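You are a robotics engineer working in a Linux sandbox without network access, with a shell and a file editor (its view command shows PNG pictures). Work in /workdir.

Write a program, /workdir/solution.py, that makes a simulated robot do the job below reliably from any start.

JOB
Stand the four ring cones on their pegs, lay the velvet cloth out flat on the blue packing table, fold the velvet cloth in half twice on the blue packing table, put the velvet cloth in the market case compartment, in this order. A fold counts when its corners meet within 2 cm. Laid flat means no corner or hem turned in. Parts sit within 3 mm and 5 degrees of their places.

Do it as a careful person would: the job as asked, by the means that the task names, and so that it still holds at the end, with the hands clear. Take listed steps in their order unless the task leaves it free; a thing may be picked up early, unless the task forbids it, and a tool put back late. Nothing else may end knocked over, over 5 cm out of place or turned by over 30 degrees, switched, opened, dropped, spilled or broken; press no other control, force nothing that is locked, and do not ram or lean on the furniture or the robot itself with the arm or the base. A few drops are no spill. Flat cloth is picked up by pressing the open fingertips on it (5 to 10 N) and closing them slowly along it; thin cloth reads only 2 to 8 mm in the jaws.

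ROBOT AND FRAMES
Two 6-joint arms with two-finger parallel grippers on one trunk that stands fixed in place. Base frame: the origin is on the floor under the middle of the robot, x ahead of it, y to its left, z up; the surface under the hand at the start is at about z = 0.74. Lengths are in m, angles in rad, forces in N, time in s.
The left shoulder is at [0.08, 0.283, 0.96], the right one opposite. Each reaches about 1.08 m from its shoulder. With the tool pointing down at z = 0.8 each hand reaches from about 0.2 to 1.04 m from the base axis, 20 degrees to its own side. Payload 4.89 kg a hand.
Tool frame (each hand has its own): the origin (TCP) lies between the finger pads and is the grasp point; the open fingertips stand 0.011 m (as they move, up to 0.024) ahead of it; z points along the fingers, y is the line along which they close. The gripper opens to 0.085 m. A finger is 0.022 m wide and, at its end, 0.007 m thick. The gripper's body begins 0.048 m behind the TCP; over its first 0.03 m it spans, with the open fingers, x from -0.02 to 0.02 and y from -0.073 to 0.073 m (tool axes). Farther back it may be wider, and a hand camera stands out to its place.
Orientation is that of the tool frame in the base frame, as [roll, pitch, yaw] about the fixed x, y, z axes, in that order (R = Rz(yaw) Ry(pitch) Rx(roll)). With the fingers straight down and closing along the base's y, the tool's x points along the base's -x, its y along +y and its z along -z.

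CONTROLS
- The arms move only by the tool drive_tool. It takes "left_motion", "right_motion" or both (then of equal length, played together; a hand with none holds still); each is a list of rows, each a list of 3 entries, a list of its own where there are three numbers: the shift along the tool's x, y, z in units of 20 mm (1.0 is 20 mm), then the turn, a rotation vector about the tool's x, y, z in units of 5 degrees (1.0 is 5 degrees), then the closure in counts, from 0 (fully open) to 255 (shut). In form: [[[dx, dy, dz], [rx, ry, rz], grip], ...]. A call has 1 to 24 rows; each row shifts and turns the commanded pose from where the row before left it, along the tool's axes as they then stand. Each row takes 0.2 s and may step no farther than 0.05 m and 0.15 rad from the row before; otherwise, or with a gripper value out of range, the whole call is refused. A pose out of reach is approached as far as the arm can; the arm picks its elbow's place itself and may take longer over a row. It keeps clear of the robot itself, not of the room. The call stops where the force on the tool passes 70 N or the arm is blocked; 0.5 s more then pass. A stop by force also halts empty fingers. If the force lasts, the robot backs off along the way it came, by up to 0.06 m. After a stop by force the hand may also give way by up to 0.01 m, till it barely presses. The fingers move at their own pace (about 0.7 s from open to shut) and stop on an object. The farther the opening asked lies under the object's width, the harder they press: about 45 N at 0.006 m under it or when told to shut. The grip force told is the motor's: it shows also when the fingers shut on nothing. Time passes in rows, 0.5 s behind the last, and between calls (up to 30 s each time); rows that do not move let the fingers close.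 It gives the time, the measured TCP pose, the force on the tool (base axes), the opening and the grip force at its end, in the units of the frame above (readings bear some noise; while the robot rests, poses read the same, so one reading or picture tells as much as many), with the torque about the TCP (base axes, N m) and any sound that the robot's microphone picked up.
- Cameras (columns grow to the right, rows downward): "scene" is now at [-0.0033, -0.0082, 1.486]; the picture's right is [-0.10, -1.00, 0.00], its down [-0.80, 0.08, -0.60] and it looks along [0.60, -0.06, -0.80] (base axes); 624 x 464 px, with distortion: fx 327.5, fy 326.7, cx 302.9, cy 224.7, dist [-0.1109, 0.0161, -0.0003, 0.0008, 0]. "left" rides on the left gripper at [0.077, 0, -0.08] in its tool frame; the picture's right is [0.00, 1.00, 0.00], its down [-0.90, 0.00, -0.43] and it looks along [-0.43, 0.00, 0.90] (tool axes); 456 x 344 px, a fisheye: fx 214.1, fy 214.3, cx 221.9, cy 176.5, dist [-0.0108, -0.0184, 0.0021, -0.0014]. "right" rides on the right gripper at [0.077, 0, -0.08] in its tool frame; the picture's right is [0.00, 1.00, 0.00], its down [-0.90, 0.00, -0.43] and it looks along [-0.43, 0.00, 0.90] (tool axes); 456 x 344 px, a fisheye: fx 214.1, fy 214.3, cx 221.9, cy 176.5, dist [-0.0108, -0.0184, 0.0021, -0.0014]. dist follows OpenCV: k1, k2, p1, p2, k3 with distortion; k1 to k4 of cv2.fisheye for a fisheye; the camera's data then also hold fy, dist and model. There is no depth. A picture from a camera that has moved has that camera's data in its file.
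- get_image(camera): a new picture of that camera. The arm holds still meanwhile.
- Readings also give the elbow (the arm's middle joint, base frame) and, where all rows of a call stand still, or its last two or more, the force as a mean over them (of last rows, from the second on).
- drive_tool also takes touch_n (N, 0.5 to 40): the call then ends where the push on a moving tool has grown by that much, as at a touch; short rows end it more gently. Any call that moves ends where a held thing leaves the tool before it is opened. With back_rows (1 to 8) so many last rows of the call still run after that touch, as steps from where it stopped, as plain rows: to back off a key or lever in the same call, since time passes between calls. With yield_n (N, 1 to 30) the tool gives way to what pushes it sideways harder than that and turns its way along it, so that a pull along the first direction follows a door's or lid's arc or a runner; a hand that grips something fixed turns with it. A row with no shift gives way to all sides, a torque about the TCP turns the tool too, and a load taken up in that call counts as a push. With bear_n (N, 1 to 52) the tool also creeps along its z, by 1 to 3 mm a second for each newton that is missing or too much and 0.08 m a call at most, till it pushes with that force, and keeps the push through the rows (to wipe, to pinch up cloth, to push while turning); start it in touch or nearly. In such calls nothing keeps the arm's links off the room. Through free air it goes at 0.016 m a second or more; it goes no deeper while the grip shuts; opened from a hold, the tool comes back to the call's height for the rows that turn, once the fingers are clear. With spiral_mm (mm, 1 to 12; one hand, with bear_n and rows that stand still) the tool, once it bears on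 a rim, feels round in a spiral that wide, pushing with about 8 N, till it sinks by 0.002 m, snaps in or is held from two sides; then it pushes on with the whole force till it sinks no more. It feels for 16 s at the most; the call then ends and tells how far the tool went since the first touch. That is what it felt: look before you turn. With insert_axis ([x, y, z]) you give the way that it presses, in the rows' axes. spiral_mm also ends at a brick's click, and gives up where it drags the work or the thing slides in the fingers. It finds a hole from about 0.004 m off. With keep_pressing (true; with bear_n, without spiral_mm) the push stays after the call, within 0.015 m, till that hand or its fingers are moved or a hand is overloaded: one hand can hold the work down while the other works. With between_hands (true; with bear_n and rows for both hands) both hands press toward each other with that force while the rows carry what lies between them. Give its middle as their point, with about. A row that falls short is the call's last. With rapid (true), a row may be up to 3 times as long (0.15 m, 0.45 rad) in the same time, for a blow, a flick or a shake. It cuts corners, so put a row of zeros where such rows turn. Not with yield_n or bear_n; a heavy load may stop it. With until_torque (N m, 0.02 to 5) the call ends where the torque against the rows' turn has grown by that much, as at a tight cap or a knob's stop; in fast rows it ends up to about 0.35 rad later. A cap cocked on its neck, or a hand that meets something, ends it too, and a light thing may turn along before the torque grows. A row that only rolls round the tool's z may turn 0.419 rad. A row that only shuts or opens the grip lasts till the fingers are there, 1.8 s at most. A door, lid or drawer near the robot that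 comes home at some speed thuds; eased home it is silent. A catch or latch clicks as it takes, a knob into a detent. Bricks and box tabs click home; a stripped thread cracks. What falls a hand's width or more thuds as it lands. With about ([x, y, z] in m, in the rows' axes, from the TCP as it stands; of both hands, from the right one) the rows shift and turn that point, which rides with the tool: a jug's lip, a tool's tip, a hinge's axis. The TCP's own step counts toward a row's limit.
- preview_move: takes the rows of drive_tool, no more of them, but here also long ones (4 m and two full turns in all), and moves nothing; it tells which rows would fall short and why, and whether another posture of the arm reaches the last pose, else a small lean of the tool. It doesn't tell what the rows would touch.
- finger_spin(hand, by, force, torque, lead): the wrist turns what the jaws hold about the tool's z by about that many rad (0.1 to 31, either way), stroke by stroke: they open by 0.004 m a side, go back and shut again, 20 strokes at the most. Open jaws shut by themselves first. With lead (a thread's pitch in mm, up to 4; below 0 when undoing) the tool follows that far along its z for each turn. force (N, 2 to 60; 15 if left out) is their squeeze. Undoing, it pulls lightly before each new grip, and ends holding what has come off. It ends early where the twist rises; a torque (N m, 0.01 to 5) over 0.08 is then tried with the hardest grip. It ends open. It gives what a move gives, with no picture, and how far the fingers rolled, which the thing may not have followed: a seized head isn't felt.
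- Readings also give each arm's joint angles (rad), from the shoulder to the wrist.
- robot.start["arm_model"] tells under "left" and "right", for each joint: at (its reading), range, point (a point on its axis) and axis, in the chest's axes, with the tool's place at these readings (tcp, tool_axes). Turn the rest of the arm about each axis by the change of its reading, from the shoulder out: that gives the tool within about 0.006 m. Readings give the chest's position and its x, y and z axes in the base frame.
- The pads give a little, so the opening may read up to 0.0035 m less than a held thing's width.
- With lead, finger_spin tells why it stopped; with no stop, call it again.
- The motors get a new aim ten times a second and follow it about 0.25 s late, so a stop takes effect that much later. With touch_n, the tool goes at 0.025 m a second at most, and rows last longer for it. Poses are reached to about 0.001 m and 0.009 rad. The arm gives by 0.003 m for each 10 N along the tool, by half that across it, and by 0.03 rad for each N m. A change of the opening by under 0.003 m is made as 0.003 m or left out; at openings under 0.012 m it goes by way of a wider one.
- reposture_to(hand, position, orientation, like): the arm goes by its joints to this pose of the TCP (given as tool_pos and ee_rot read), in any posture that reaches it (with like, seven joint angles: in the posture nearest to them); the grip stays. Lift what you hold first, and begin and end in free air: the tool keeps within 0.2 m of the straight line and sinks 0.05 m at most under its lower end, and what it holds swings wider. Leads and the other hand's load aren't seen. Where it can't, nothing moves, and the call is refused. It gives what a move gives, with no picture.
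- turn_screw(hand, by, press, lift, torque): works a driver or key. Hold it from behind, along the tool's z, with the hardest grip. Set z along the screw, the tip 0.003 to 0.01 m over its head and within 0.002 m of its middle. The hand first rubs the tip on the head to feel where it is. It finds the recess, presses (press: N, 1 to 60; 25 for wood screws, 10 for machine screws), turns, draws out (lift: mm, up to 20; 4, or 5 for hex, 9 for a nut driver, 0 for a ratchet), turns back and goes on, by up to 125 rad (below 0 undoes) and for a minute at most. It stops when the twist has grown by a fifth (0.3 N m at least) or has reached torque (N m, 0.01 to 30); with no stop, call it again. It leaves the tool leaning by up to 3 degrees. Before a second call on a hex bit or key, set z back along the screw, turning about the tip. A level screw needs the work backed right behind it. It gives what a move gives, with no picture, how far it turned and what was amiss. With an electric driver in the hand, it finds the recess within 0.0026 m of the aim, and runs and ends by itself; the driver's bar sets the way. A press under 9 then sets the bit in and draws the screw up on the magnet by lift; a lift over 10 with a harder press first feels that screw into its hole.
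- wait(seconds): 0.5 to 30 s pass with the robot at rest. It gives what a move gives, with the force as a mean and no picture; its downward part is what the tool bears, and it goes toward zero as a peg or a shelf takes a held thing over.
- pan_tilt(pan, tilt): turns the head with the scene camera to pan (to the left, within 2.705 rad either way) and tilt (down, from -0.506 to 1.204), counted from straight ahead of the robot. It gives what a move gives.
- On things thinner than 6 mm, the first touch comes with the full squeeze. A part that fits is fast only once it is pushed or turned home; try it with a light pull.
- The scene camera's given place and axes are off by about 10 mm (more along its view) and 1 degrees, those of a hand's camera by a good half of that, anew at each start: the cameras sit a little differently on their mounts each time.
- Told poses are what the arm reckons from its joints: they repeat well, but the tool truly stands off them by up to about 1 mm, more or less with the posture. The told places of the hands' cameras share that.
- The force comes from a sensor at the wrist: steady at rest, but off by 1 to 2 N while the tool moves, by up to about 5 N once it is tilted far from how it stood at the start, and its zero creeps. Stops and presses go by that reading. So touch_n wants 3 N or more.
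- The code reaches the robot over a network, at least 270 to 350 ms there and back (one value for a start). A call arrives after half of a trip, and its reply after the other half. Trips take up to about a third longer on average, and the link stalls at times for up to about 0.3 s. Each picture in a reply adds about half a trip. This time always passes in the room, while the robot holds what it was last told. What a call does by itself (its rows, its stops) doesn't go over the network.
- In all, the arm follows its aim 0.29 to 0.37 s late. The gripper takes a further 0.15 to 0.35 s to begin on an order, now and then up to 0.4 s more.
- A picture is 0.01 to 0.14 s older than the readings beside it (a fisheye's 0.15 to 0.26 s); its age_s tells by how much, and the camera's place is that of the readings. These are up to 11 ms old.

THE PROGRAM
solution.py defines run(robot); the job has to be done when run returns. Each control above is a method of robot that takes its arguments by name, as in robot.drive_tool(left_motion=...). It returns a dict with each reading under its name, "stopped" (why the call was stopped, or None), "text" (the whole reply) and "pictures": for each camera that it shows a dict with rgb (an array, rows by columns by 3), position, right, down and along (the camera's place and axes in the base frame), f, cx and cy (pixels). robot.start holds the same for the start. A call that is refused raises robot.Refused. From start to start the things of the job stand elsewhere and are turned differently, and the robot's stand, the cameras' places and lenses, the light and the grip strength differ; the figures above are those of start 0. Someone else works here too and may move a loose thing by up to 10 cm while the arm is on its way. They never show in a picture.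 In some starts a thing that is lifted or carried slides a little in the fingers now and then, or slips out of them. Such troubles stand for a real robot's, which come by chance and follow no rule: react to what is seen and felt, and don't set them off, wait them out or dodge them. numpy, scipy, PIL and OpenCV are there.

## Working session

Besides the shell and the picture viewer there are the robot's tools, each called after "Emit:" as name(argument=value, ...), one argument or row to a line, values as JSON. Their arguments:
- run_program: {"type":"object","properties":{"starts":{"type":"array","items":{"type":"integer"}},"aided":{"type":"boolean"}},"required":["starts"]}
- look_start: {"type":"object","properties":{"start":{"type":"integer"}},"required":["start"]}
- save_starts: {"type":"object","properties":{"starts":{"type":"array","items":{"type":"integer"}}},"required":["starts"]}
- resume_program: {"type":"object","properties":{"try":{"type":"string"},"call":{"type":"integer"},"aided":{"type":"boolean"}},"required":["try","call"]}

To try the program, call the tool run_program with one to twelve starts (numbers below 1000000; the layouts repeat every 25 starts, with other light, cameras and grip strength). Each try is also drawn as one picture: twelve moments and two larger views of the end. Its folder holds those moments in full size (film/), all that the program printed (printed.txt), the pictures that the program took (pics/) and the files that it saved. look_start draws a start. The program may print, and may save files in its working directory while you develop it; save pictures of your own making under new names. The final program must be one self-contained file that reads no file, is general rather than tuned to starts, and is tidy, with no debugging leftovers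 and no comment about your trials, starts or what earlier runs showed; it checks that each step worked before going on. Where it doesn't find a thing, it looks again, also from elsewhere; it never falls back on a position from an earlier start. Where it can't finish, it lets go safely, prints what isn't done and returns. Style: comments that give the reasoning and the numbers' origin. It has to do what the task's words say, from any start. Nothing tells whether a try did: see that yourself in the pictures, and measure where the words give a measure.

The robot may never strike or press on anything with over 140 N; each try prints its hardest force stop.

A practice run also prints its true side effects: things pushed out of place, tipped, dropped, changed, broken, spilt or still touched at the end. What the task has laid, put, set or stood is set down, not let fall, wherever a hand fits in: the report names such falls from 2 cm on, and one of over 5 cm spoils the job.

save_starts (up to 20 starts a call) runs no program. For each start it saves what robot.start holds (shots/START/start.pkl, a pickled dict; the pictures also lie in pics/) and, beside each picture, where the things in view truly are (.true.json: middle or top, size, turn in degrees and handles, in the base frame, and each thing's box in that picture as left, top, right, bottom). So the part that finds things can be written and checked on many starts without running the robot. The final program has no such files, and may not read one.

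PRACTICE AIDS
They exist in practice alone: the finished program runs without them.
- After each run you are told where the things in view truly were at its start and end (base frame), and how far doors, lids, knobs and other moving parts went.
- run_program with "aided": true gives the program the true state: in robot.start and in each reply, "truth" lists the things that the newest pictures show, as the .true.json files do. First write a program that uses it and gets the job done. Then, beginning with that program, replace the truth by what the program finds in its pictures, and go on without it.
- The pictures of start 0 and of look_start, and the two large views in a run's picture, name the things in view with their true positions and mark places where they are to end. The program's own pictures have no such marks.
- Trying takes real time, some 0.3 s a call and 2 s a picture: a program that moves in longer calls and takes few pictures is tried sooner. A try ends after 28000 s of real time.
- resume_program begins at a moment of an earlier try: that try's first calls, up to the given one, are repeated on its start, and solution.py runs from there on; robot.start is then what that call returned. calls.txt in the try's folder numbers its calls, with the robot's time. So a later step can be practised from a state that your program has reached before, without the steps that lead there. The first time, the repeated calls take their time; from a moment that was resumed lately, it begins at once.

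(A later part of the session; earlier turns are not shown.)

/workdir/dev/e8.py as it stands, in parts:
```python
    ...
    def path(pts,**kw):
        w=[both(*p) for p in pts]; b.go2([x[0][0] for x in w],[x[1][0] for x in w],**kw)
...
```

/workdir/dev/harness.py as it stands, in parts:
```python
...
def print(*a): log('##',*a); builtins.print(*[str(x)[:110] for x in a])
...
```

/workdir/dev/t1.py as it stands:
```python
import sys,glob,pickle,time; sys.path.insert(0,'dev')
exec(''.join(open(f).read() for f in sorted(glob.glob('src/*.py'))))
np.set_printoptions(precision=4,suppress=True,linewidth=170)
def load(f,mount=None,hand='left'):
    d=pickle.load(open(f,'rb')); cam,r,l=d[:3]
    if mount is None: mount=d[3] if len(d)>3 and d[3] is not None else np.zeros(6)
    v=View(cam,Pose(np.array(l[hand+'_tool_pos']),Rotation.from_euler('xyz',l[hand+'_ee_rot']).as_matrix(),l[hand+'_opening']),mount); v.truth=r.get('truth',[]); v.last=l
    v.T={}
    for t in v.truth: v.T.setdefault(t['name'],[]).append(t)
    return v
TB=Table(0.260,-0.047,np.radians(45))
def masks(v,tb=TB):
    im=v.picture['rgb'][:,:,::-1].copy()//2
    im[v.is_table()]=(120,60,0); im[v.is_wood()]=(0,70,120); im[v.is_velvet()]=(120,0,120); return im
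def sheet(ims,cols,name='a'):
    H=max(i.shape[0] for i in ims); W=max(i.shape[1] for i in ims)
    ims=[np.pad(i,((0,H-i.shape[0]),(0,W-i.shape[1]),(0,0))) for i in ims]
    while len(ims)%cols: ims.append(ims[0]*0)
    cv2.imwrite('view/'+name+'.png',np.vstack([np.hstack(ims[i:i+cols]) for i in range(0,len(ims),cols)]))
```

Emit:
run_program(
  starts=[124,125,126,127,128,129,130,131,132,133,134,135],
)

```text
start 124: the program ran to its end; ended at 696 s after 287 calls; force stops 0; side effects: none; picture: runs/076_start124/film.png
truly, at the start (base frame, m): market case middle [0.645, 0.174, 0.756], turned -134.0 degrees; ring cone middle [0.829, 0.111, 0.786], turned 139.0 degrees; ring cone middle [0.786, 0.063, 0.786], turned 139.0 degrees; ring cone middle [0.744, 0.015, 0.786], turned 139.0 degrees; ring cone middle [0.702, -0.033, 0.786], turned 139.0 degrees; velvet cloth middle [0.949, 0.301, 0.755], its own corners [[0.97, 0.364, 0.741], [0.883, 0.323, 0.741], [0.879, 0.163, 0.741], [1.029, 0.34, 0.741]], 35% lying open; blue packing table top [0.902, 0.23, 0.74], turned 135.0 degrees; market case compartment top [0.618, 0.146, 0.746], turned -134.0 degrees; grey cone board middle [0.765, 0.039, 0.743], turned -131.0 degrees
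truly, at the end (base frame, m): market case middle [0.638, 0.177, 0.756], turned -133.0 degrees; ring cone middle [0.647, 0.302, 0.786], turned -171.0 degrees; ring cone middle [0.685, 0.267, 0.786], turned 130.0 degrees; ring cone middle [0.723, 0.232, 0.786], turned -130.0 degrees; ring cone middle [0.761, 0.197, 0.786], turned 149.0 degrees; velvet cloth middle [0.608, 0.149, 0.752], its own corners [[0.512, 0.156, 0.757], [0.511, 0.163, 0.747], [0.51, 0.16, 0.75], [0.515, 0.159, 0.751]], 25% lying open; blue packing table top [0.902, 0.23, 0.74], turned 135.0 degrees; market case compartment top [0.611, 0.149, 0.746], turned -133.0 degrees; grey cone board middle [0.765, 0.041, 0.743], turned -131.0 degrees
The cones are on their pegs, and the cloth lies folded twice in the compartment.

start 125: the program ran to its end; ended at 762 s after 294 calls; force stops 0; side effects: none; picture: runs/076_start125/film.png
truly, at the start (base frame, m): market case middle [0.651, 0.161, 0.756], turned -134.0 degrees; ring cone middle [0.792, 0.075, 0.786], turned 134.0 degrees; ring cone middle [0.746, 0.03, 0.786], turned 134.0 degrees; ring cone middle [0.7, -0.015, 0.786], turned 134.0 degrees; ring cone middle [0.655, -0.059, 0.786], turned 134.0 degrees; velvet cloth middle [0.949, 0.301, 0.755], its own corners [[0.97, 0.364, 0.741], [0.883, 0.323, 0.741], [0.879, 0.163, 0.741], [1.029, 0.34, 0.741]], 35% lying open; blue packing table top [0.902, 0.23, 0.74], turned 135.0 degrees; market case compartment top [0.624, 0.133, 0.746], turned -134.0 degrees; grey cone board middle [0.723, 0.008, 0.743], turned -136.0 degrees
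truly, at the end (base frame, m): market case middle [0.649, 0.159, 0.756], turned -134.0 degrees; ring cone middle [0.661, 0.283, 0.786], turned -96.0 degrees; ring cone middle [0.698, 0.247, 0.786], turned -136.0 degrees; ring cone middle [0.735, 0.211, 0.786], turned -136.0 degrees; ring cone middle [0.773, 0.175, 0.786], turned 144.0 degrees; velvet cloth middle [0.621, 0.132, 0.751], its own corners [[0.525, 0.141, 0.754], [0.522, 0.142, 0.747], [0.519, 0.141, 0.748], [0.525, 0.141, 0.751]], 26% lying open; blue packing table top [0.902, 0.23, 0.74], turned 135.0 degrees; market case compartment top [0.621, 0.131, 0.746], turned -134.0 degrees; grey cone board middle [0.725, 0.007, 0.743], turned -136.0 degrees
The cones are on their pegs, and the cloth lies folded twice in the compartment.

start 126: the program ran to its end; ended at 718 s after 313 calls; force stops 0; side effects: none; picture: runs/076_start126/film.png
truly, at the start (base frame, m): market case middle [0.65, 0.161, 0.756], turned -139.0 degrees; ring cone middle [0.883, 0.089, 0.786], turned 148.0 degrees; ring cone middle [0.848, 0.034, 0.786], turned 148.0 degrees; ring cone middle [0.814, -0.02, 0.786], turned 148.0 degrees; ring cone middle [0.78, -0.074, 0.786], turned 148.0 degrees; velvet cloth middle [0.949, 0.301, 0.755], its own corners [[0.97, 0.364, 0.741], [0.883, 0.323, 0.741], [0.879, 0.163, 0.741], [1.029, 0.34, 0.741]], 35% lying open; blue packing table top [0.902, 0.23, 0.74], turned 135.0 degrees; market case compartment top [0.621, 0.135, 0.746], turned -139.0 degrees; grey cone board middle [0.831, 0.007, 0.743], turned -122.0 degrees
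truly, at the end (base frame, m): market case middle [0.646, 0.164, 0.756], turned -136.0 degrees; ring cone middle [0.771, 0.177, 0.786], turned -163.0 degrees; ring cone middle [0.662, 0.288, 0.786], turned -179.0 degrees; ring cone middle [0.698, 0.251, 0.786], turned 140.0 degrees; ring cone middle [0.734, 0.214, 0.786], turned 110.0 degrees; velvet cloth middle [0.615, 0.14, 0.751], its own corners [[0.52, 0.153, 0.756], [0.516, 0.156, 0.747], [0.515, 0.154, 0.749], [0.523, 0.154, 0.751]], 26% lying open; blue packing table top [0.902, 0.23, 0.74], turned 135.0 degrees; market case compartment top [0.618, 0.137, 0.746], turned -136.0 degrees; grey cone board middle [0.831, 0.007, 0.743], turned -122.0 degrees
cones, trying again: something slipped from the fingers
The cones are on their pegs, and the cloth lies folded twice in the compartment.

start 127: the program ran to its end; ended at 771 s after 316 calls; force stops 0; side effects: none; picture: runs/076_start127/film.png
truly, at the start (base frame, m): market case middle [0.619, 0.114, 0.756], turned -133.0 degrees; ring cone middle [0.862, 0.078, 0.786], turned 135.0 degrees; ring cone middle [0.816, 0.033, 0.786], turned 135.0 degrees; ring cone middle [0.771, -0.012, 0.786], turned 135.0 degrees; ring cone middle [0.725, -0.057, 0.786], turned 135.0 degrees; velvet cloth middle [0.949, 0.301, 0.755], its own corners [[0.97, 0.364, 0.741], [0.883, 0.323, 0.741], [0.879, 0.163, 0.741], [1.029, 0.34, 0.741]], 35% lying open; blue packing table top [0.902, 0.23, 0.74], turned 135.0 degrees; market case compartment top [0.593, 0.085, 0.746], turned -133.0 degrees; grey cone board middle [0.794, 0.011, 0.743], turned -135.0 degrees
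truly, at the end (base frame, m): market case middle [0.606, 0.129, 0.756], turned -128.0 degrees; ring cone middle [0.604, 0.254, 0.786], turned -171.0 degrees; ring cone middle [0.645, 0.222, 0.786], turned 155.0 degrees; ring cone middle [0.686, 0.19, 0.786], turned 148.0 degrees; ring cone middle [0.727, 0.159, 0.786], turned 148.0 degrees; velvet cloth middle [0.581, 0.1, 0.75], its own corners [[0.486, 0.099, 0.754], [0.478, 0.1, 0.747], [0.477, 0.098, 0.748], [0.487, 0.1, 0.75]], 26% lying open; blue packing table top [0.902, 0.23, 0.74], turned 135.0 degrees; market case compartment top [0.582, 0.098, 0.746], turned -128.0 degrees; grey cone board middle [0.794, 0.011, 0.743], turned -136.0 degrees
cones, trying again: something slipped from the fingers
The cones are on their pegs, and the cloth lies folded twice in the compartment.

start 128: the program ran to its end; ended at 689 s after 288 calls; force stops 0; side effects: none; picture: runs/076_start128/film.png
truly, at the start (base frame, m): market case middle [0.611, 0.132, 0.756], turned -137.0 degrees; ring cone middle [0.868, 0.091, 0.786], turned 140.0 degrees; ring cone middle [0.827, 0.042, 0.786], turned 140.0 degrees; ring cone middle [0.786, -0.007, 0.786], turned 140.0 degrees; ring cone middle [0.745, -0.056, 0.786], turned 140.0 degrees; velvet cloth middle [0.949, 0.301, 0.755], its own corners [[0.97, 0.364, 0.741], [0.883, 0.323, 0.741], [0.879, 0.163, 0.741], [1.029, 0.34, 0.741]], 35% lying open; blue packing table top [0.902, 0.23, 0.74], turned 135.0 degrees; market case compartment top [0.583, 0.105, 0.746], turned -137.0 degrees; grey cone board middle [0.807, 0.017, 0.743], turned -130.0 degrees
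truly, at the end (base frame, m): market case middle [0.607, 0.132, 0.756], turned -136.0 degrees; ring cone middle [0.623, 0.256, 0.786], turned 171.0 degrees; ring cone middle [0.659, 0.219, 0.786], turned 131.0 degrees; ring cone middle [0.696, 0.182, 0.786], turned 131.0 degrees; ring cone middle [0.732, 0.145, 0.786], turned 141.0 degrees; velvet cloth middle [0.576, 0.104, 0.752], its own corners [[0.481, 0.116, 0.758], [0.48, 0.123, 0.747], [0.48, 0.122, 0.751], [0.483, 0.119, 0.752]], 24% lying open; blue packing table top [0.902, 0.23, 0.74], turned 135.0 degrees; market case compartment top [0.579, 0.105, 0.746], turned -136.0 degrees; grey cone board middle [0.807, 0.019, 0.743], turned -129.0 degrees
The cones are on their pegs, and the cloth lies folded twice in the compartment.

start 129: the program ran to its end; ended at 667 s after 283 calls; force stops 0; side effects: none; picture: runs/076_start129/film.png
truly, at the start (base frame, m): market case middle [0.619, 0.106, 0.756], turned -137.0 degrees; ring cone middle [0.921, 0.118, 0.786], turned 144.0 degrees; ring cone middle [0.884, 0.066, 0.786], turned 144.0 degrees; ring cone middle [0.846, 0.014, 0.786], turned 144.0 degrees; ring cone middle [0.809, -0.038, 0.786], turned 144.0 degrees; velvet cloth middle [0.949, 0.301, 0.755], its own corners [[0.97, 0.364, 0.741], [0.883, 0.323, 0.741], [0.879, 0.163, 0.741], [1.029, 0.34, 0.741]], 35% lying open; blue packing table top [0.902, 0.23, 0.74], turned 135.0 degrees; market case compartment top [0.59, 0.079, 0.746], turned -137.0 degrees; grey cone board middle [0.865, 0.04, 0.743], turned -126.0 degrees
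truly, at the end (base frame, m): market case middle [0.621, 0.109, 0.756], turned -136.0 degrees; ring cone middle [0.638, 0.233, 0.786], turned -91.0 degrees; ring cone middle [0.674, 0.196, 0.786], turned 136.0 degrees; ring cone middle [0.71, 0.158, 0.786], turned 136.0 degrees; ring cone middle [0.746, 0.121, 0.786], turned 141.0 degrees; velvet cloth middle [0.592, 0.084, 0.752], its own corners [[0.497, 0.098, 0.752], [0.494, 0.101, 0.747], [0.491, 0.099, 0.748], [0.499, 0.099, 0.751]], 25% lying open; blue packing table top [0.902, 0.23, 0.74], turned 135.0 degrees; market case compartment top [0.593, 0.081, 0.746], turned -136.0 degrees; grey cone board middle [0.865, 0.04, 0.743], turned -126.0 degrees
The cones are on their pegs, and the cloth lies folded twice in the compartment.

start 130: the program ran to its end; ended at 646 s after 272 calls; force stops 0; side effects: none; picture: runs/076_start130/film.png
truly, at the start (base frame, m): market case middle [0.671, 0.18, 0.756], turned -135.0 degrees; ring cone middle [0.9, 0.088, 0.786], turned 141.0 degrees; ring cone middle [0.859, 0.038, 0.786], turned 141.0 degrees; ring cone middle [0.819, -0.012, 0.786], turned 141.0 degrees; ring cone middle [0.778, -0.061, 0.786], turned 141.0 degrees; velvet cloth middle [0.949, 0.301, 0.755], its own corners [[0.97, 0.364, 0.741], [0.883, 0.323, 0.741], [0.879, 0.163, 0.741], [1.029, 0.34, 0.741]], 35% lying open; blue packing table top [0.902, 0.23, 0.74], turned 135.0 degrees; market case compartment top [0.643, 0.152, 0.746], turned -135.0 degrees; grey cone board middle [0.839, 0.013, 0.743], turned -129.0 degrees
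truly, at the end (base frame, m): market case middle [0.67, 0.182, 0.756], turned -134.0 degrees; ring cone middle [0.682, 0.307, 0.786], turned 172.0 degrees; ring cone middle [0.719, 0.271, 0.786], turned 133.0 degrees; ring cone middle [0.756, 0.234, 0.786], turned 131.0 degrees; ring cone middle [0.794, 0.198, 0.786], turned 144.0 degrees; velvet cloth middle [0.64, 0.155, 0.752], its own corners [[0.545, 0.162, 0.755], [0.542, 0.166, 0.747], [0.539, 0.164, 0.752], [0.547, 0.163, 0.753]], 25% lying open; blue packing table top [0.902, 0.23, 0.74], turned 135.0 degrees; market case compartment top [0.642, 0.154, 0.746], turned -134.0 degrees; grey cone board middle [0.839, 0.013, 0.743], turned -129.0 degrees
The cones are on their pegs, and the cloth lies folded twice in the compartment.

start 131: the program ran to its end; ended at 674 s after 275 calls; force stops 0; side effects: none; picture: runs/076_start131/film.png
truly, at the start (base frame, m): market case middle [0.632, 0.122, 0.756], turned -138.0 degrees; ring cone middle [0.857, 0.073, 0.786], turned 143.0 degrees; ring cone middle [0.819, 0.022, 0.786], turned 143.0 degrees; ring cone middle [0.781, -0.029, 0.786], turned 143.0 degrees; ring cone middle [0.743, -0.081, 0.786], turned 143.0 degrees; velvet cloth middle [0.949, 0.301, 0.755], its own corners [[0.97, 0.364, 0.741], [0.883, 0.323, 0.741], [0.879, 0.163, 0.741], [1.029, 0.34, 0.741]], 35% lying open; blue packing table top [0.902, 0.23, 0.74], turned 135.0 degrees; market case compartment top [0.603, 0.096, 0.746], turned -138.0 degrees; grey cone board middle [0.8, -0.004, 0.743], turned -127.0 degrees
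truly, at the end (base frame, m): market case middle [0.627, 0.124, 0.756], turned -138.0 degrees; ring cone middle [0.648, 0.248, 0.786], turned 173.0 degrees; ring cone middle [0.682, 0.21, 0.786], turned 133.0 degrees; ring cone middle [0.717, 0.171, 0.786], turned 133.0 degrees; ring cone middle [0.752, 0.133, 0.786], turned 144.0 degrees; velvet cloth middle [0.598, 0.098, 0.752], its own corners [[0.505, 0.119, 0.754], [0.502, 0.121, 0.747], [0.5, 0.12, 0.748], [0.507, 0.122, 0.751]], 25% lying open; blue packing table top [0.902, 0.23, 0.74], turned 135.0 degrees; market case compartment top [0.598, 0.098, 0.746], turned -138.0 degrees; grey cone board middle [0.8, -0.004, 0.743], turned -127.0 degrees
The cones are on their pegs, and the cloth lies folded twice in the compartment.

start 132: the program ran to its end; ended at 720 s after 307 calls; force stops 0; side effects: none; picture: runs/076_start132/film.png
truly, at the start (base frame, m): market case middle [0.637, 0.131, 0.756], turned -139.0 degrees; ring cone middle [0.871, 0.097, 0.786], turned 143.0 degrees; ring cone middle [0.832, 0.045, 0.786], turned 143.0 degrees; ring cone middle [0.794, -0.006, 0.786], turned 143.0 degrees; ring cone middle [0.755, -0.057, 0.786], turned 143.0 degrees; velvet cloth middle [0.949, 0.301, 0.755], its own corners [[0.97, 0.364, 0.741], [0.883, 0.323, 0.741], [0.879, 0.163, 0.741], [1.029, 0.34, 0.741]], 35% lying open; blue packing table top [0.902, 0.23, 0.74], turned 135.0 degrees; market case compartment top [0.608, 0.106, 0.746], turned -139.0 degrees; grey cone board middle [0.813, 0.02, 0.743], turned -127.0 degrees
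truly, at the end (base frame, m): market case middle [0.632, 0.135, 0.756], turned -137.0 degrees; ring cone middle [0.652, 0.259, 0.786], turned 174.0 degrees; ring cone middle [0.687, 0.22, 0.786], turned 135.0 degrees; ring cone middle [0.722, 0.182, 0.786], turned 134.0 degrees; ring cone middle [0.757, 0.144, 0.786], turned -76.0 degrees; velvet cloth middle [0.6, 0.112, 0.752], its own corners [[0.505, 0.125, 0.755], [0.504, 0.132, 0.747], [0.502, 0.13, 0.749], [0.506, 0.127, 0.751]], 25% lying open; blue packing table top [0.902, 0.23, 0.74], turned 135.0 degrees; market case compartment top [0.603, 0.108, 0.746], turned -137.0 degrees; grey cone board middle [0.813, 0.02, 0.743], turned -127.0 degrees
cones, trying again: a cone is no longer where it was
cones, trying again: a cone is no longer where it was
The cones are on their pegs, and the cloth lies folded twice in the compartment.

start 133: the program ran to its end; ended at 954 s after 414 calls; force stops 0; side effects: none; picture: runs/076_start133/film.png
truly, at the start (base frame, m): market case middle [0.643, 0.166, 0.756], turned -137.0 degrees; ring cone middle [0.87, 0.102, 0.786], turned 153.0 degrees; ring cone middle [0.84, 0.045, 0.786], turned 153.0 degrees; ring cone middle [0.811, -0.012, 0.786], turned 153.0 degrees; ring cone middle [0.782, -0.069, 0.786], turned 153.0 degrees; velvet cloth middle [0.949, 0.301, 0.755], its own corners [[0.97, 0.364, 0.741], [0.883, 0.323, 0.741], [0.879, 0.163, 0.741], [1.029, 0.34, 0.741]], 35% lying open; blue packing table top [0.902, 0.23, 0.74], turned 135.0 degrees; market case compartment top [0.614, 0.14, 0.746], turned -137.0 degrees; grey cone board middle [0.826, 0.017, 0.743], turned -117.0 degrees
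truly, at the end (base frame, m): market case middle [0.644, 0.167, 0.756], turned -131.0 degrees; ring cone middle [0.651, 0.292, 0.786], turned -112.0 degrees; ring cone middle [0.689, 0.257, 0.786], turned 135.0 degrees; ring cone middle [0.728, 0.223, 0.786], turned 165.0 degrees; ring cone middle [0.767, 0.189, 0.786], turned -83.0 degrees; velvet cloth middle [0.617, 0.14, 0.751], its own corners [[0.521, 0.145, 0.757], [0.516, 0.145, 0.747], [0.515, 0.144, 0.748], [0.52, 0.145, 0.751]], 26% lying open; blue packing table top [0.902, 0.23, 0.74], turned 135.0 degrees; market case compartment top [0.618, 0.137, 0.746], turned -131.0 degrees; grey cone board middle [0.826, 0.017, 0.743], turned -117.0 degrees
cones, trying again: something slipped from the fingers
cones, trying again: a cone didn't find its peg
cones, trying again: a cone is no longer where it was
cones, trying again: a cone is no longer where it was
cones, trying again: a cone is no longer where it was
cones, trying again: a cone is no longer where it was
The cones are on their pegs, and the cloth lies folded twice in the compartment.

start 134: the program ran to its end; ended at 665 s after 278 calls; force stops 0; side effects: none; picture: runs/076_start134/film.png
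truly, at the start (base frame, m): market case middle [0.61, 0.112, 0.756], turned -140.0 degrees; ring cone middle [0.88, 0.115, 0.786], turned 136.0 degrees; ring cone middle [0.836, 0.069, 0.786], turned 136.0 degrees; ring cone middle [0.791, 0.023, 0.786], turned 136.0 degrees; ring cone middle [0.747, -0.023, 0.786], turned 136.0 degrees; velvet cloth middle [0.949, 0.301, 0.755], its own corners [[0.97, 0.364, 0.741], [0.883, 0.323, 0.741], [0.879, 0.163, 0.741], [1.029, 0.34, 0.741]], 35% lying open; blue packing table top [0.902, 0.23, 0.74], turned 135.0 degrees; market case compartment top [0.58, 0.087, 0.746], turned -140.0 degrees; grey cone board middle [0.814, 0.046, 0.743], turned -134.0 degrees
truly, at the end (base frame, m): market case middle [0.61, 0.114, 0.756], turned -140.0 degrees; ring cone middle [0.634, 0.238, 0.786], turned 176.0 degrees; ring cone middle [0.668, 0.198, 0.786], turned 137.0 degrees; ring cone middle [0.702, 0.158, 0.786], turned 136.0 degrees; ring cone middle [0.735, 0.118, 0.786], turned 136.0 degrees; velvet cloth middle [0.579, 0.089, 0.752], its own corners [[0.486, 0.109, 0.756], [0.489, 0.119, 0.747], [0.485, 0.118, 0.748], [0.488, 0.111, 0.751]], 25% lying open; blue packing table top [0.902, 0.23, 0.74], turned 135.0 degrees; market case compartment top [0.58, 0.089, 0.746], turned -140.0 degrees; grey cone board middle [0.814, 0.046, 0.743], turned -134.0 degrees
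The cones are on their pegs, and the cloth lies folded twice in the compartment.

start 135: the program ran to its end; ended at 906 s after 394 calls; force stops 0; side effects: none; picture: runs/076_start135/film.png
truly, at the start (base frame, m): market case middle [0.62, 0.135, 0.756], turned -137.0 degrees; ring cone middle [0.881, 0.029, 0.786], turned 121.0 degrees; ring cone middle [0.826, -0.004, 0.786], turned 121.0 degrees; ring cone middle [0.771, -0.036, 0.786], turned 121.0 degrees; ring cone middle [0.716, -0.069, 0.786], turned 121.0 degrees; velvet cloth middle [0.949, 0.301, 0.755], its own corners [[0.97, 0.364, 0.741], [0.883, 0.323, 0.741], [0.879, 0.163, 0.741], [1.029, 0.34, 0.741]], 35% lying open; blue packing table top [0.902, 0.23, 0.74], turned 135.0 degrees; market case compartment top [0.592, 0.109, 0.746], turned -137.0 degrees; grey cone board middle [0.799, -0.02, 0.743], turned -149.0 degrees
truly, at the end (base frame, m): market case middle [0.614, 0.137, 0.756], turned -135.0 degrees; ring cone middle [0.628, 0.261, 0.786], turned -108.0 degrees; ring cone middle [0.665, 0.225, 0.786], turned 121.0 degrees; ring cone middle [0.701, 0.188, 0.786], turned 42.0 degrees; ring cone middle [0.738, 0.151, 0.786], turned 153.0 degrees; velvet cloth middle [0.586, 0.114, 0.751], its own corners [[0.493, 0.119, 0.757], [0.486, 0.127, 0.747], [0.482, 0.123, 0.748], [0.493, 0.122, 0.75]], 27% lying open; blue packing table top [0.902, 0.23, 0.74], turned 135.0 degrees; market case compartment top [0.586, 0.109, 0.746], turned -135.0 degrees; grey cone board middle [0.8, -0.02, 0.743], turned -150.0 degrees
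cones, trying again: something slipped from the fingers
cones, trying again: something slipped from the fingers
cones, trying again: a cone is no longer where it was
The cones are on their pegs, and the cloth lies folded twice in the compartment.
```

```bash
cd /workdir; cat > dev/meas.py <<'E'
import numpy as np
def meas(R):
    for s,(case,yaw,cones,c) in R.items():
        c=np.array(c); gap=np.linalg.norm(c[:,None]-c[None],axis=2).max()*1000
        cones=np.array(cones); best=9
        for dy in np.linspace(-.5,.5,11):   # the turn is told in whole degrees
            a=np.radians(yaw+dy+180); x=np.array([np.cos(a),np.sin(a)]); y=np.array([-x[1],x[0]])
            pegs=np.array(case)+0.098*x+0.052*np.array([1.5,.5,-.5,-1.5])[:,None]*y
            best=min(best,np.linalg.norm(pegs[:,None]-cones[None],axis=2).min(1).max())
        print(s,'corner gap %.0f mm, worst cone %.1f mm'%(gap,best*1000))
E
python3 - <<'E'
import sys; sys.path.insert(0,'/workdir/dev')
from meas import meas
meas({
124:([.638,.177],-133,[[.647,.302],[.685,.267],[.723,.232],[.761,.197]],[[0.512,0.156,0.757],[0.511,0.163,0.747],[0.51,0.16,0.75],[0.515,0.159,0.751]]),
125:([.649,.159],-134,[[.661,.283],[.698,.247],[.735,.211],[.773,.175]],[[0.525,0.141,0.754],[0.522,0.142,0.747],[0.519,0.141,0.748],[0.525,0.141,0.751]]),
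126:([.646,.164],-136,[[.771,.177],[.662,.288],[.698,.251],[.734,.214]],[[0.52,0.153,0.756],[0.516,0.156,0.747],[0.515,0.154,0.749],[0.523,0.154,0.751]]),
127:([.606,.129],-128,[[.604,.254],[.645,.222],[.686,.19],[.727,.159]],[[0.486,0.099,0.754],[0.478,0.1,0.747],[0.477,0.098,0.748],[0.487,0.1,0.75]]),
128:([.607,.132],-136,[[.623,.256],[.659,.219],[.696,.182],[.732,.145]],[[0.481,0.116,0.758],[0.48,0.123,0.747],[0.48,0.122,0.751],[0.483,0.119,0.752]]),
129:([.621,.109],-136,[[.638,.233],[.674,.196],[.71,.158],[.746,.121]],[[0.497,0.098,0.752],[0.494,0.101,0.747],[0.491,0.099,0.748],[0.499,0.099,0.751]]),
130:([.67,.182],-134,[[.682,.307],[.719,.271],[.756,.234],[.794,.198]],[[0.545,0.162,0.755],[0.542,0.166,0.747],[0.539,0.164,0.752],[0.547,0.163,0.753]]),
131:([.627,.124],-138,[[.648,.248],[.682,.21],[.717,.171],[.752,.133]],[[0.505,0.119,0.754],[0.502,0.121,0.747],[0.5,0.12,0.748],[0.507,0.122,0.751]]),
132:([.632,.135],-137,[[.652,.259],[.687,.22],[.722,.182],[.757,.144]],[[0.505,0.125,0.755],[0.504,0.132,0.747],[0.502,0.13,0.749],[0.506,0.127,0.751]]),
133:([.644,.167],-131,[[.651,.292],[.689,.257],[.728,.223],[.767,.189]],[[0.521,0.145,0.757],[0.516,0.145,0.747],[0.515,0.144,0.748],[0.52,0.145,0.751]]),
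134:([.61,.114],-140,[[.634,.238],[.668,.198],[.702,.158],[.735,.118]],[[0.486,0.109,0.756],[0.489,0.119,0.747],[0.485,0.118,0.748],[0.488,0.111,0.751]]),
135:([.614,.137],-135,[[.628,.261],[.665,.225],[.701,.188],[.738,.151]],[[0.493,0.119,0.757],[0.486,0.127,0.747],[0.482,0.123,0.748],[0.493,0.122,0.75]])})
E
python3 dev/t26.py 076_start1{24..35}; cp view/a.png view/s076.png
```

```text
124 corner gap 12 mm, worst cone 0.8 mm
125 corner gap 8 mm, worst cone 0.9 mm
126 corner gap 10 mm, worst cone 0.5 mm
127 corner gap 11 mm, worst cone 0.8 mm
128 corner gap 13 mm, worst cone 0.7 mm
129 corner gap 9 mm, worst cone 0.5 mm
130 corner gap 9 mm, worst cone 0.9 mm
131 corner gap 8 mm, worst cone 1.0 mm
132 corner gap 11 mm, worst cone 0.5 mm
133 corner gap 11 mm, worst cone 0.8 mm
134 corner gap 14 mm, worst cone 1.1 mm
135 corner gap 15 mm, worst cone 0.6 mm
```

View /workdir/view/s076.png

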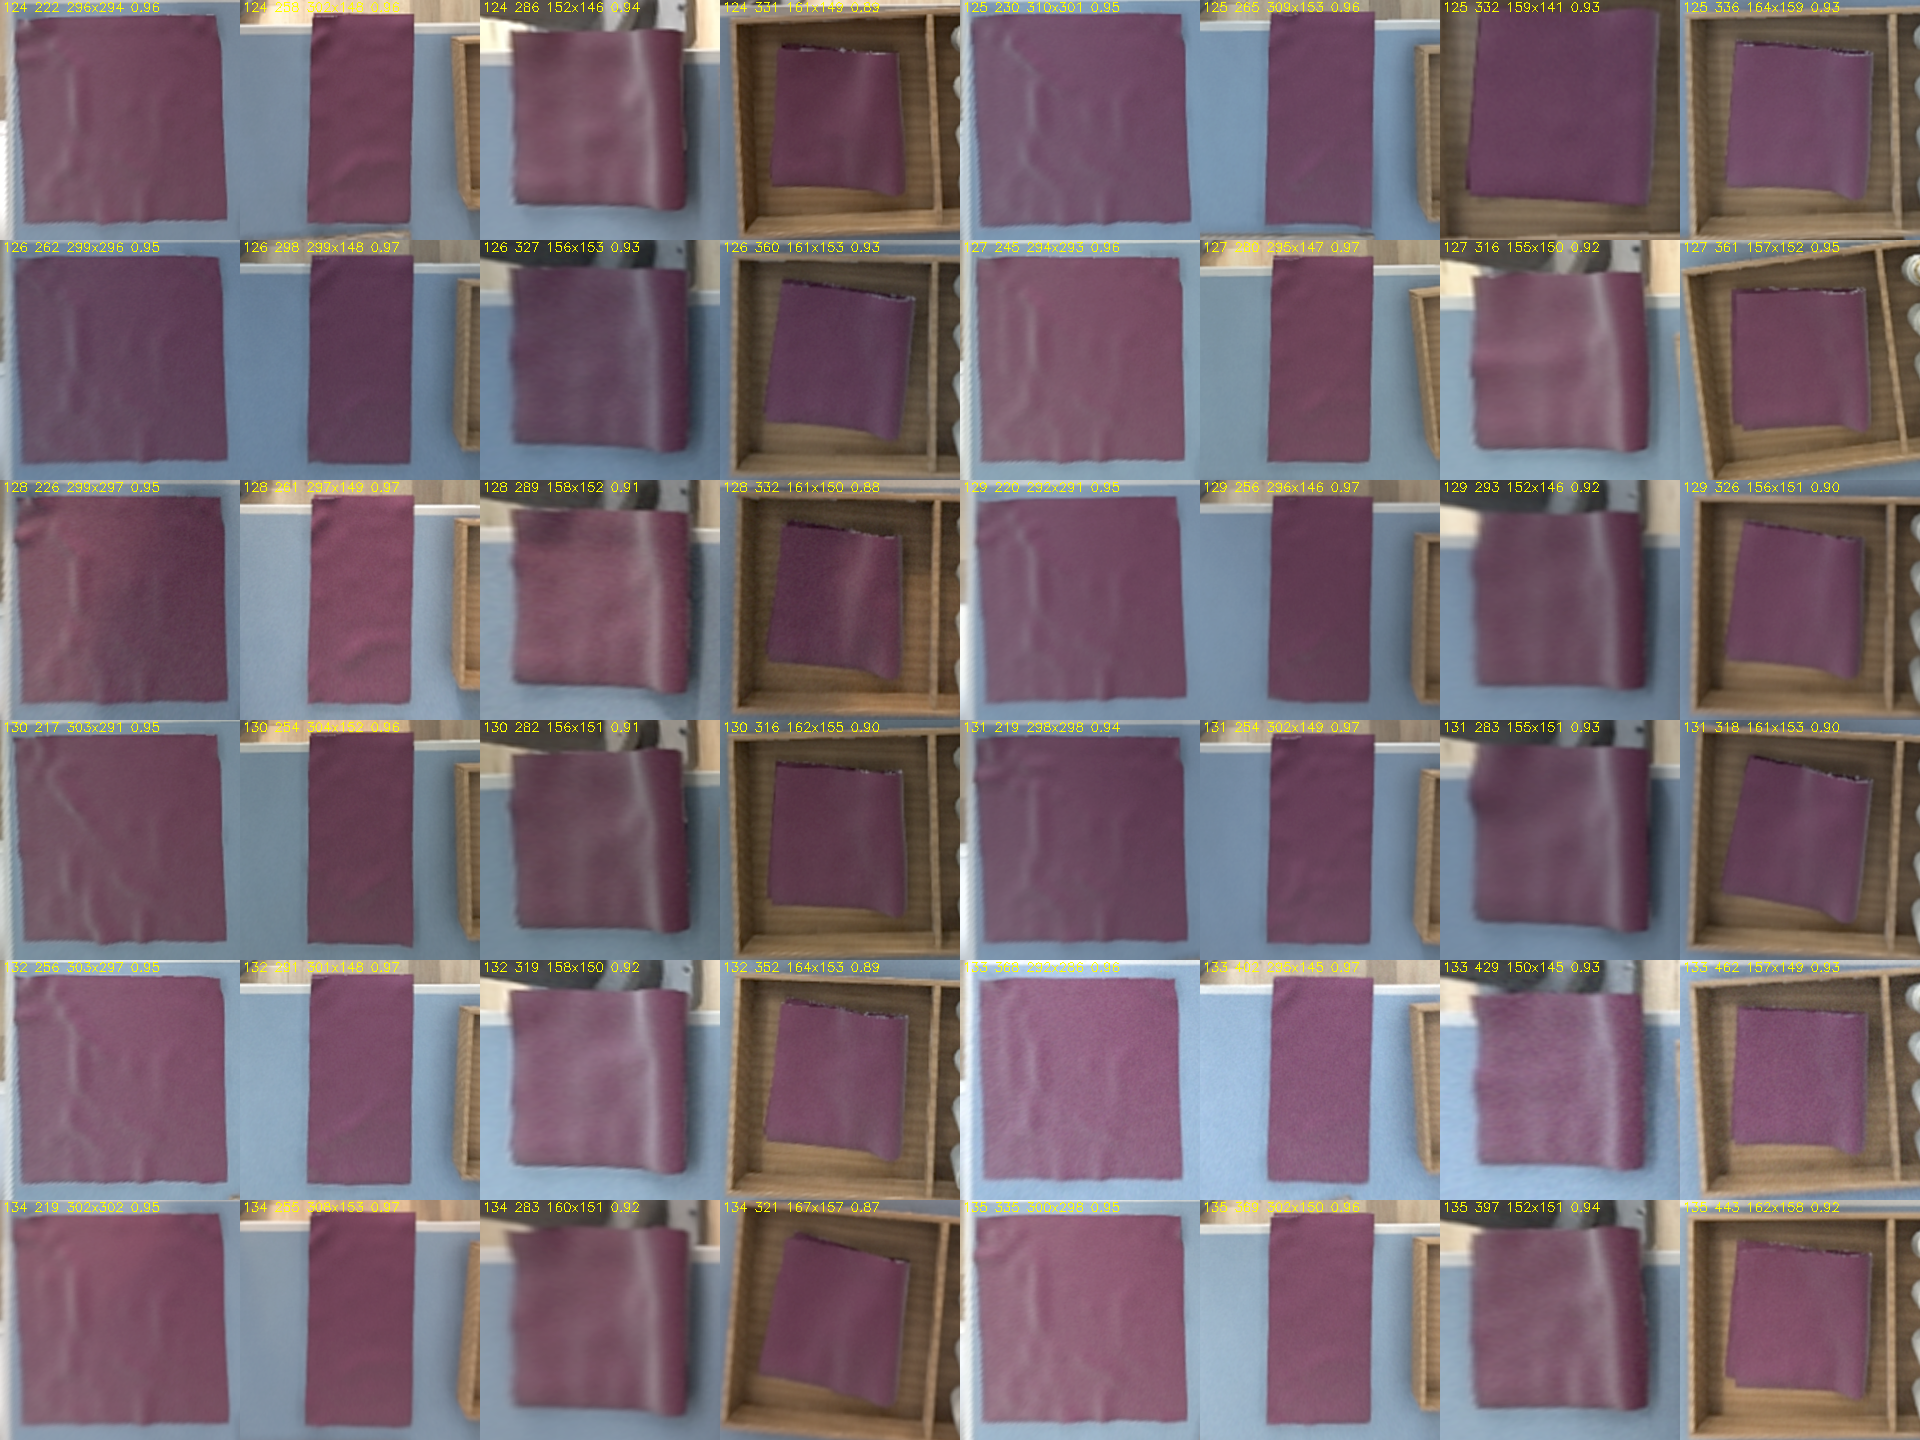

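```bash
cd /workdir; ls runs/076_start133/pics/*.png | xargs -n1 basename | tr '\n' ' '; echo; ls runs/076_start132/pics/*.png | xargs -n1 basename | tr '\n' ' '; cat > dev/t27.py <<'E'
import sys,glob,json,os,cv2,numpy as np
d,a,b=sys.argv[1],int(sys.argv[2]),int(sys.argv[3]); cols=int(sys.argv[4]) if len(sys.argv)>4 else 4
W=1824//cols if cols>4 else 456; H=W*344//456
ims=[]
for f in sorted(glob.glob('runs/'+d+'/pics/*.png')):
    n=int(os.path.basename(f).split('_')[0])
    if a<=n<=b:
        im=cv2.imread(f); im=cv2.resize(im,(W,H),interpolation=cv2.INTER_AREA); cv2.putText(im,os.path.basename(f)[:3],(2,14),0,0.5,(0,255,255),1); ims.append(im)
while len(ims)%cols: ims.append(ims[0]*0)
cv2.imwrite('view/a.png',np.vstack([np.hstack(ims[i:i+cols]) for i in range(0,len(ims),cols)]))
E
python3 dev/t27.py 076_start133 100 290 7
```

```text
000_left.png 000_right.png 000_scene.png 004_left.png 006_left.png 009_left.png 011_left.png 014_left.png 018_left.png 021_left.png 023_left.png 026_left.png 039_left.png 041_left.png 044_left.png 046_left.png 049_left.png 052_left.png 055_left.png 064_left.png 094_left.png 096_left.png 098_left.png 101_left.png 103_left.png 105_left.png 109_left.png 117_left.png 129_left.png 131_left.png 133_left.png 135_left.png 143_left.png 152_left.png 155_left.png 157_left.png 159_left.png 164_left.png 167_left.png 169_left.png 171_left.png 173_left.png 175_left.png 177_left.png 185_left.png 193_left.png 195_left.png 197_left.png 199_left.png 205_left.png 207_left.png 209_left.png 211_left.png 213_left.png 215_left.png 219_left.png 226_left.png 228_left.png 230_left.png 232_left.png 234_left.png 236_left.png 238_left.png 244_left.png 246_left.png 248_left.png 250_left.png 252_left.png 254_left.png 258_left.png 265_left.png 275_left.png 277_left.png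 279_left.png 281_left.png 288_left.png 290_left.png 292_left.png 294_left.png 310_left.png 315_left.png 317_left.png 325_left.png 327_left.png 329_left.png 332_left.png 343_left.png 366_left.png 368_left.png 371_left.png 374_left.png 375_right.png 380_left.png 381_right.png 391_left.png 394_left.png 402_left.png 404_left.png 416_left.png 420_left.png 427_left.png 429_left.png 431_left.png 444_left.png 446_left.png 448_left.png 455_left.png 458_left.png 460_left.png 462_left.png 
000_left.png 000_right.png 000_scene.png 004_left.png 006_left.png 009_left.png 011_left.png 014_left.png 018_left.png 021_left.png 023_left.png 026_left.png 035_left.png 045_left.png 048_left.png 050_left.png 053_left.png 062_left.png 072_left.png 075_left.png 077_left.png 080_left.png 088_left.png 098_left.png 101_left.png 103_left.png 105_left.png 111_left.png 114_left.png 116_left.png 118_left.png 120_left.png 123_left.png 125_left.png 131_left.png 133_left.png 135_left.png 138_left.png 140_left.png 142_left.png 146_left.png 154_left.png 165_left.png 167_left.png 169_left.png 171_left.png 178_left.png 180_left.png 183_left.png 185_left.png 201_left.png 207_left.png 209_left.png 217_left.png 219_left.png 221_left.png 225_left.png 235_left.png 253_left.png 256_left.png 259_left.png 262_left.png 263_right.png 269_left.png 270_right.png 280_left.png 283_left.png 291_left.png 293_left.png 306_left.png 309_left.png 317_left.png 319_left.png 321_left.png 334_left.png 336_left.png 338_left.png 346_left.png 348_left.png 350_left.png 352_left.png 
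```

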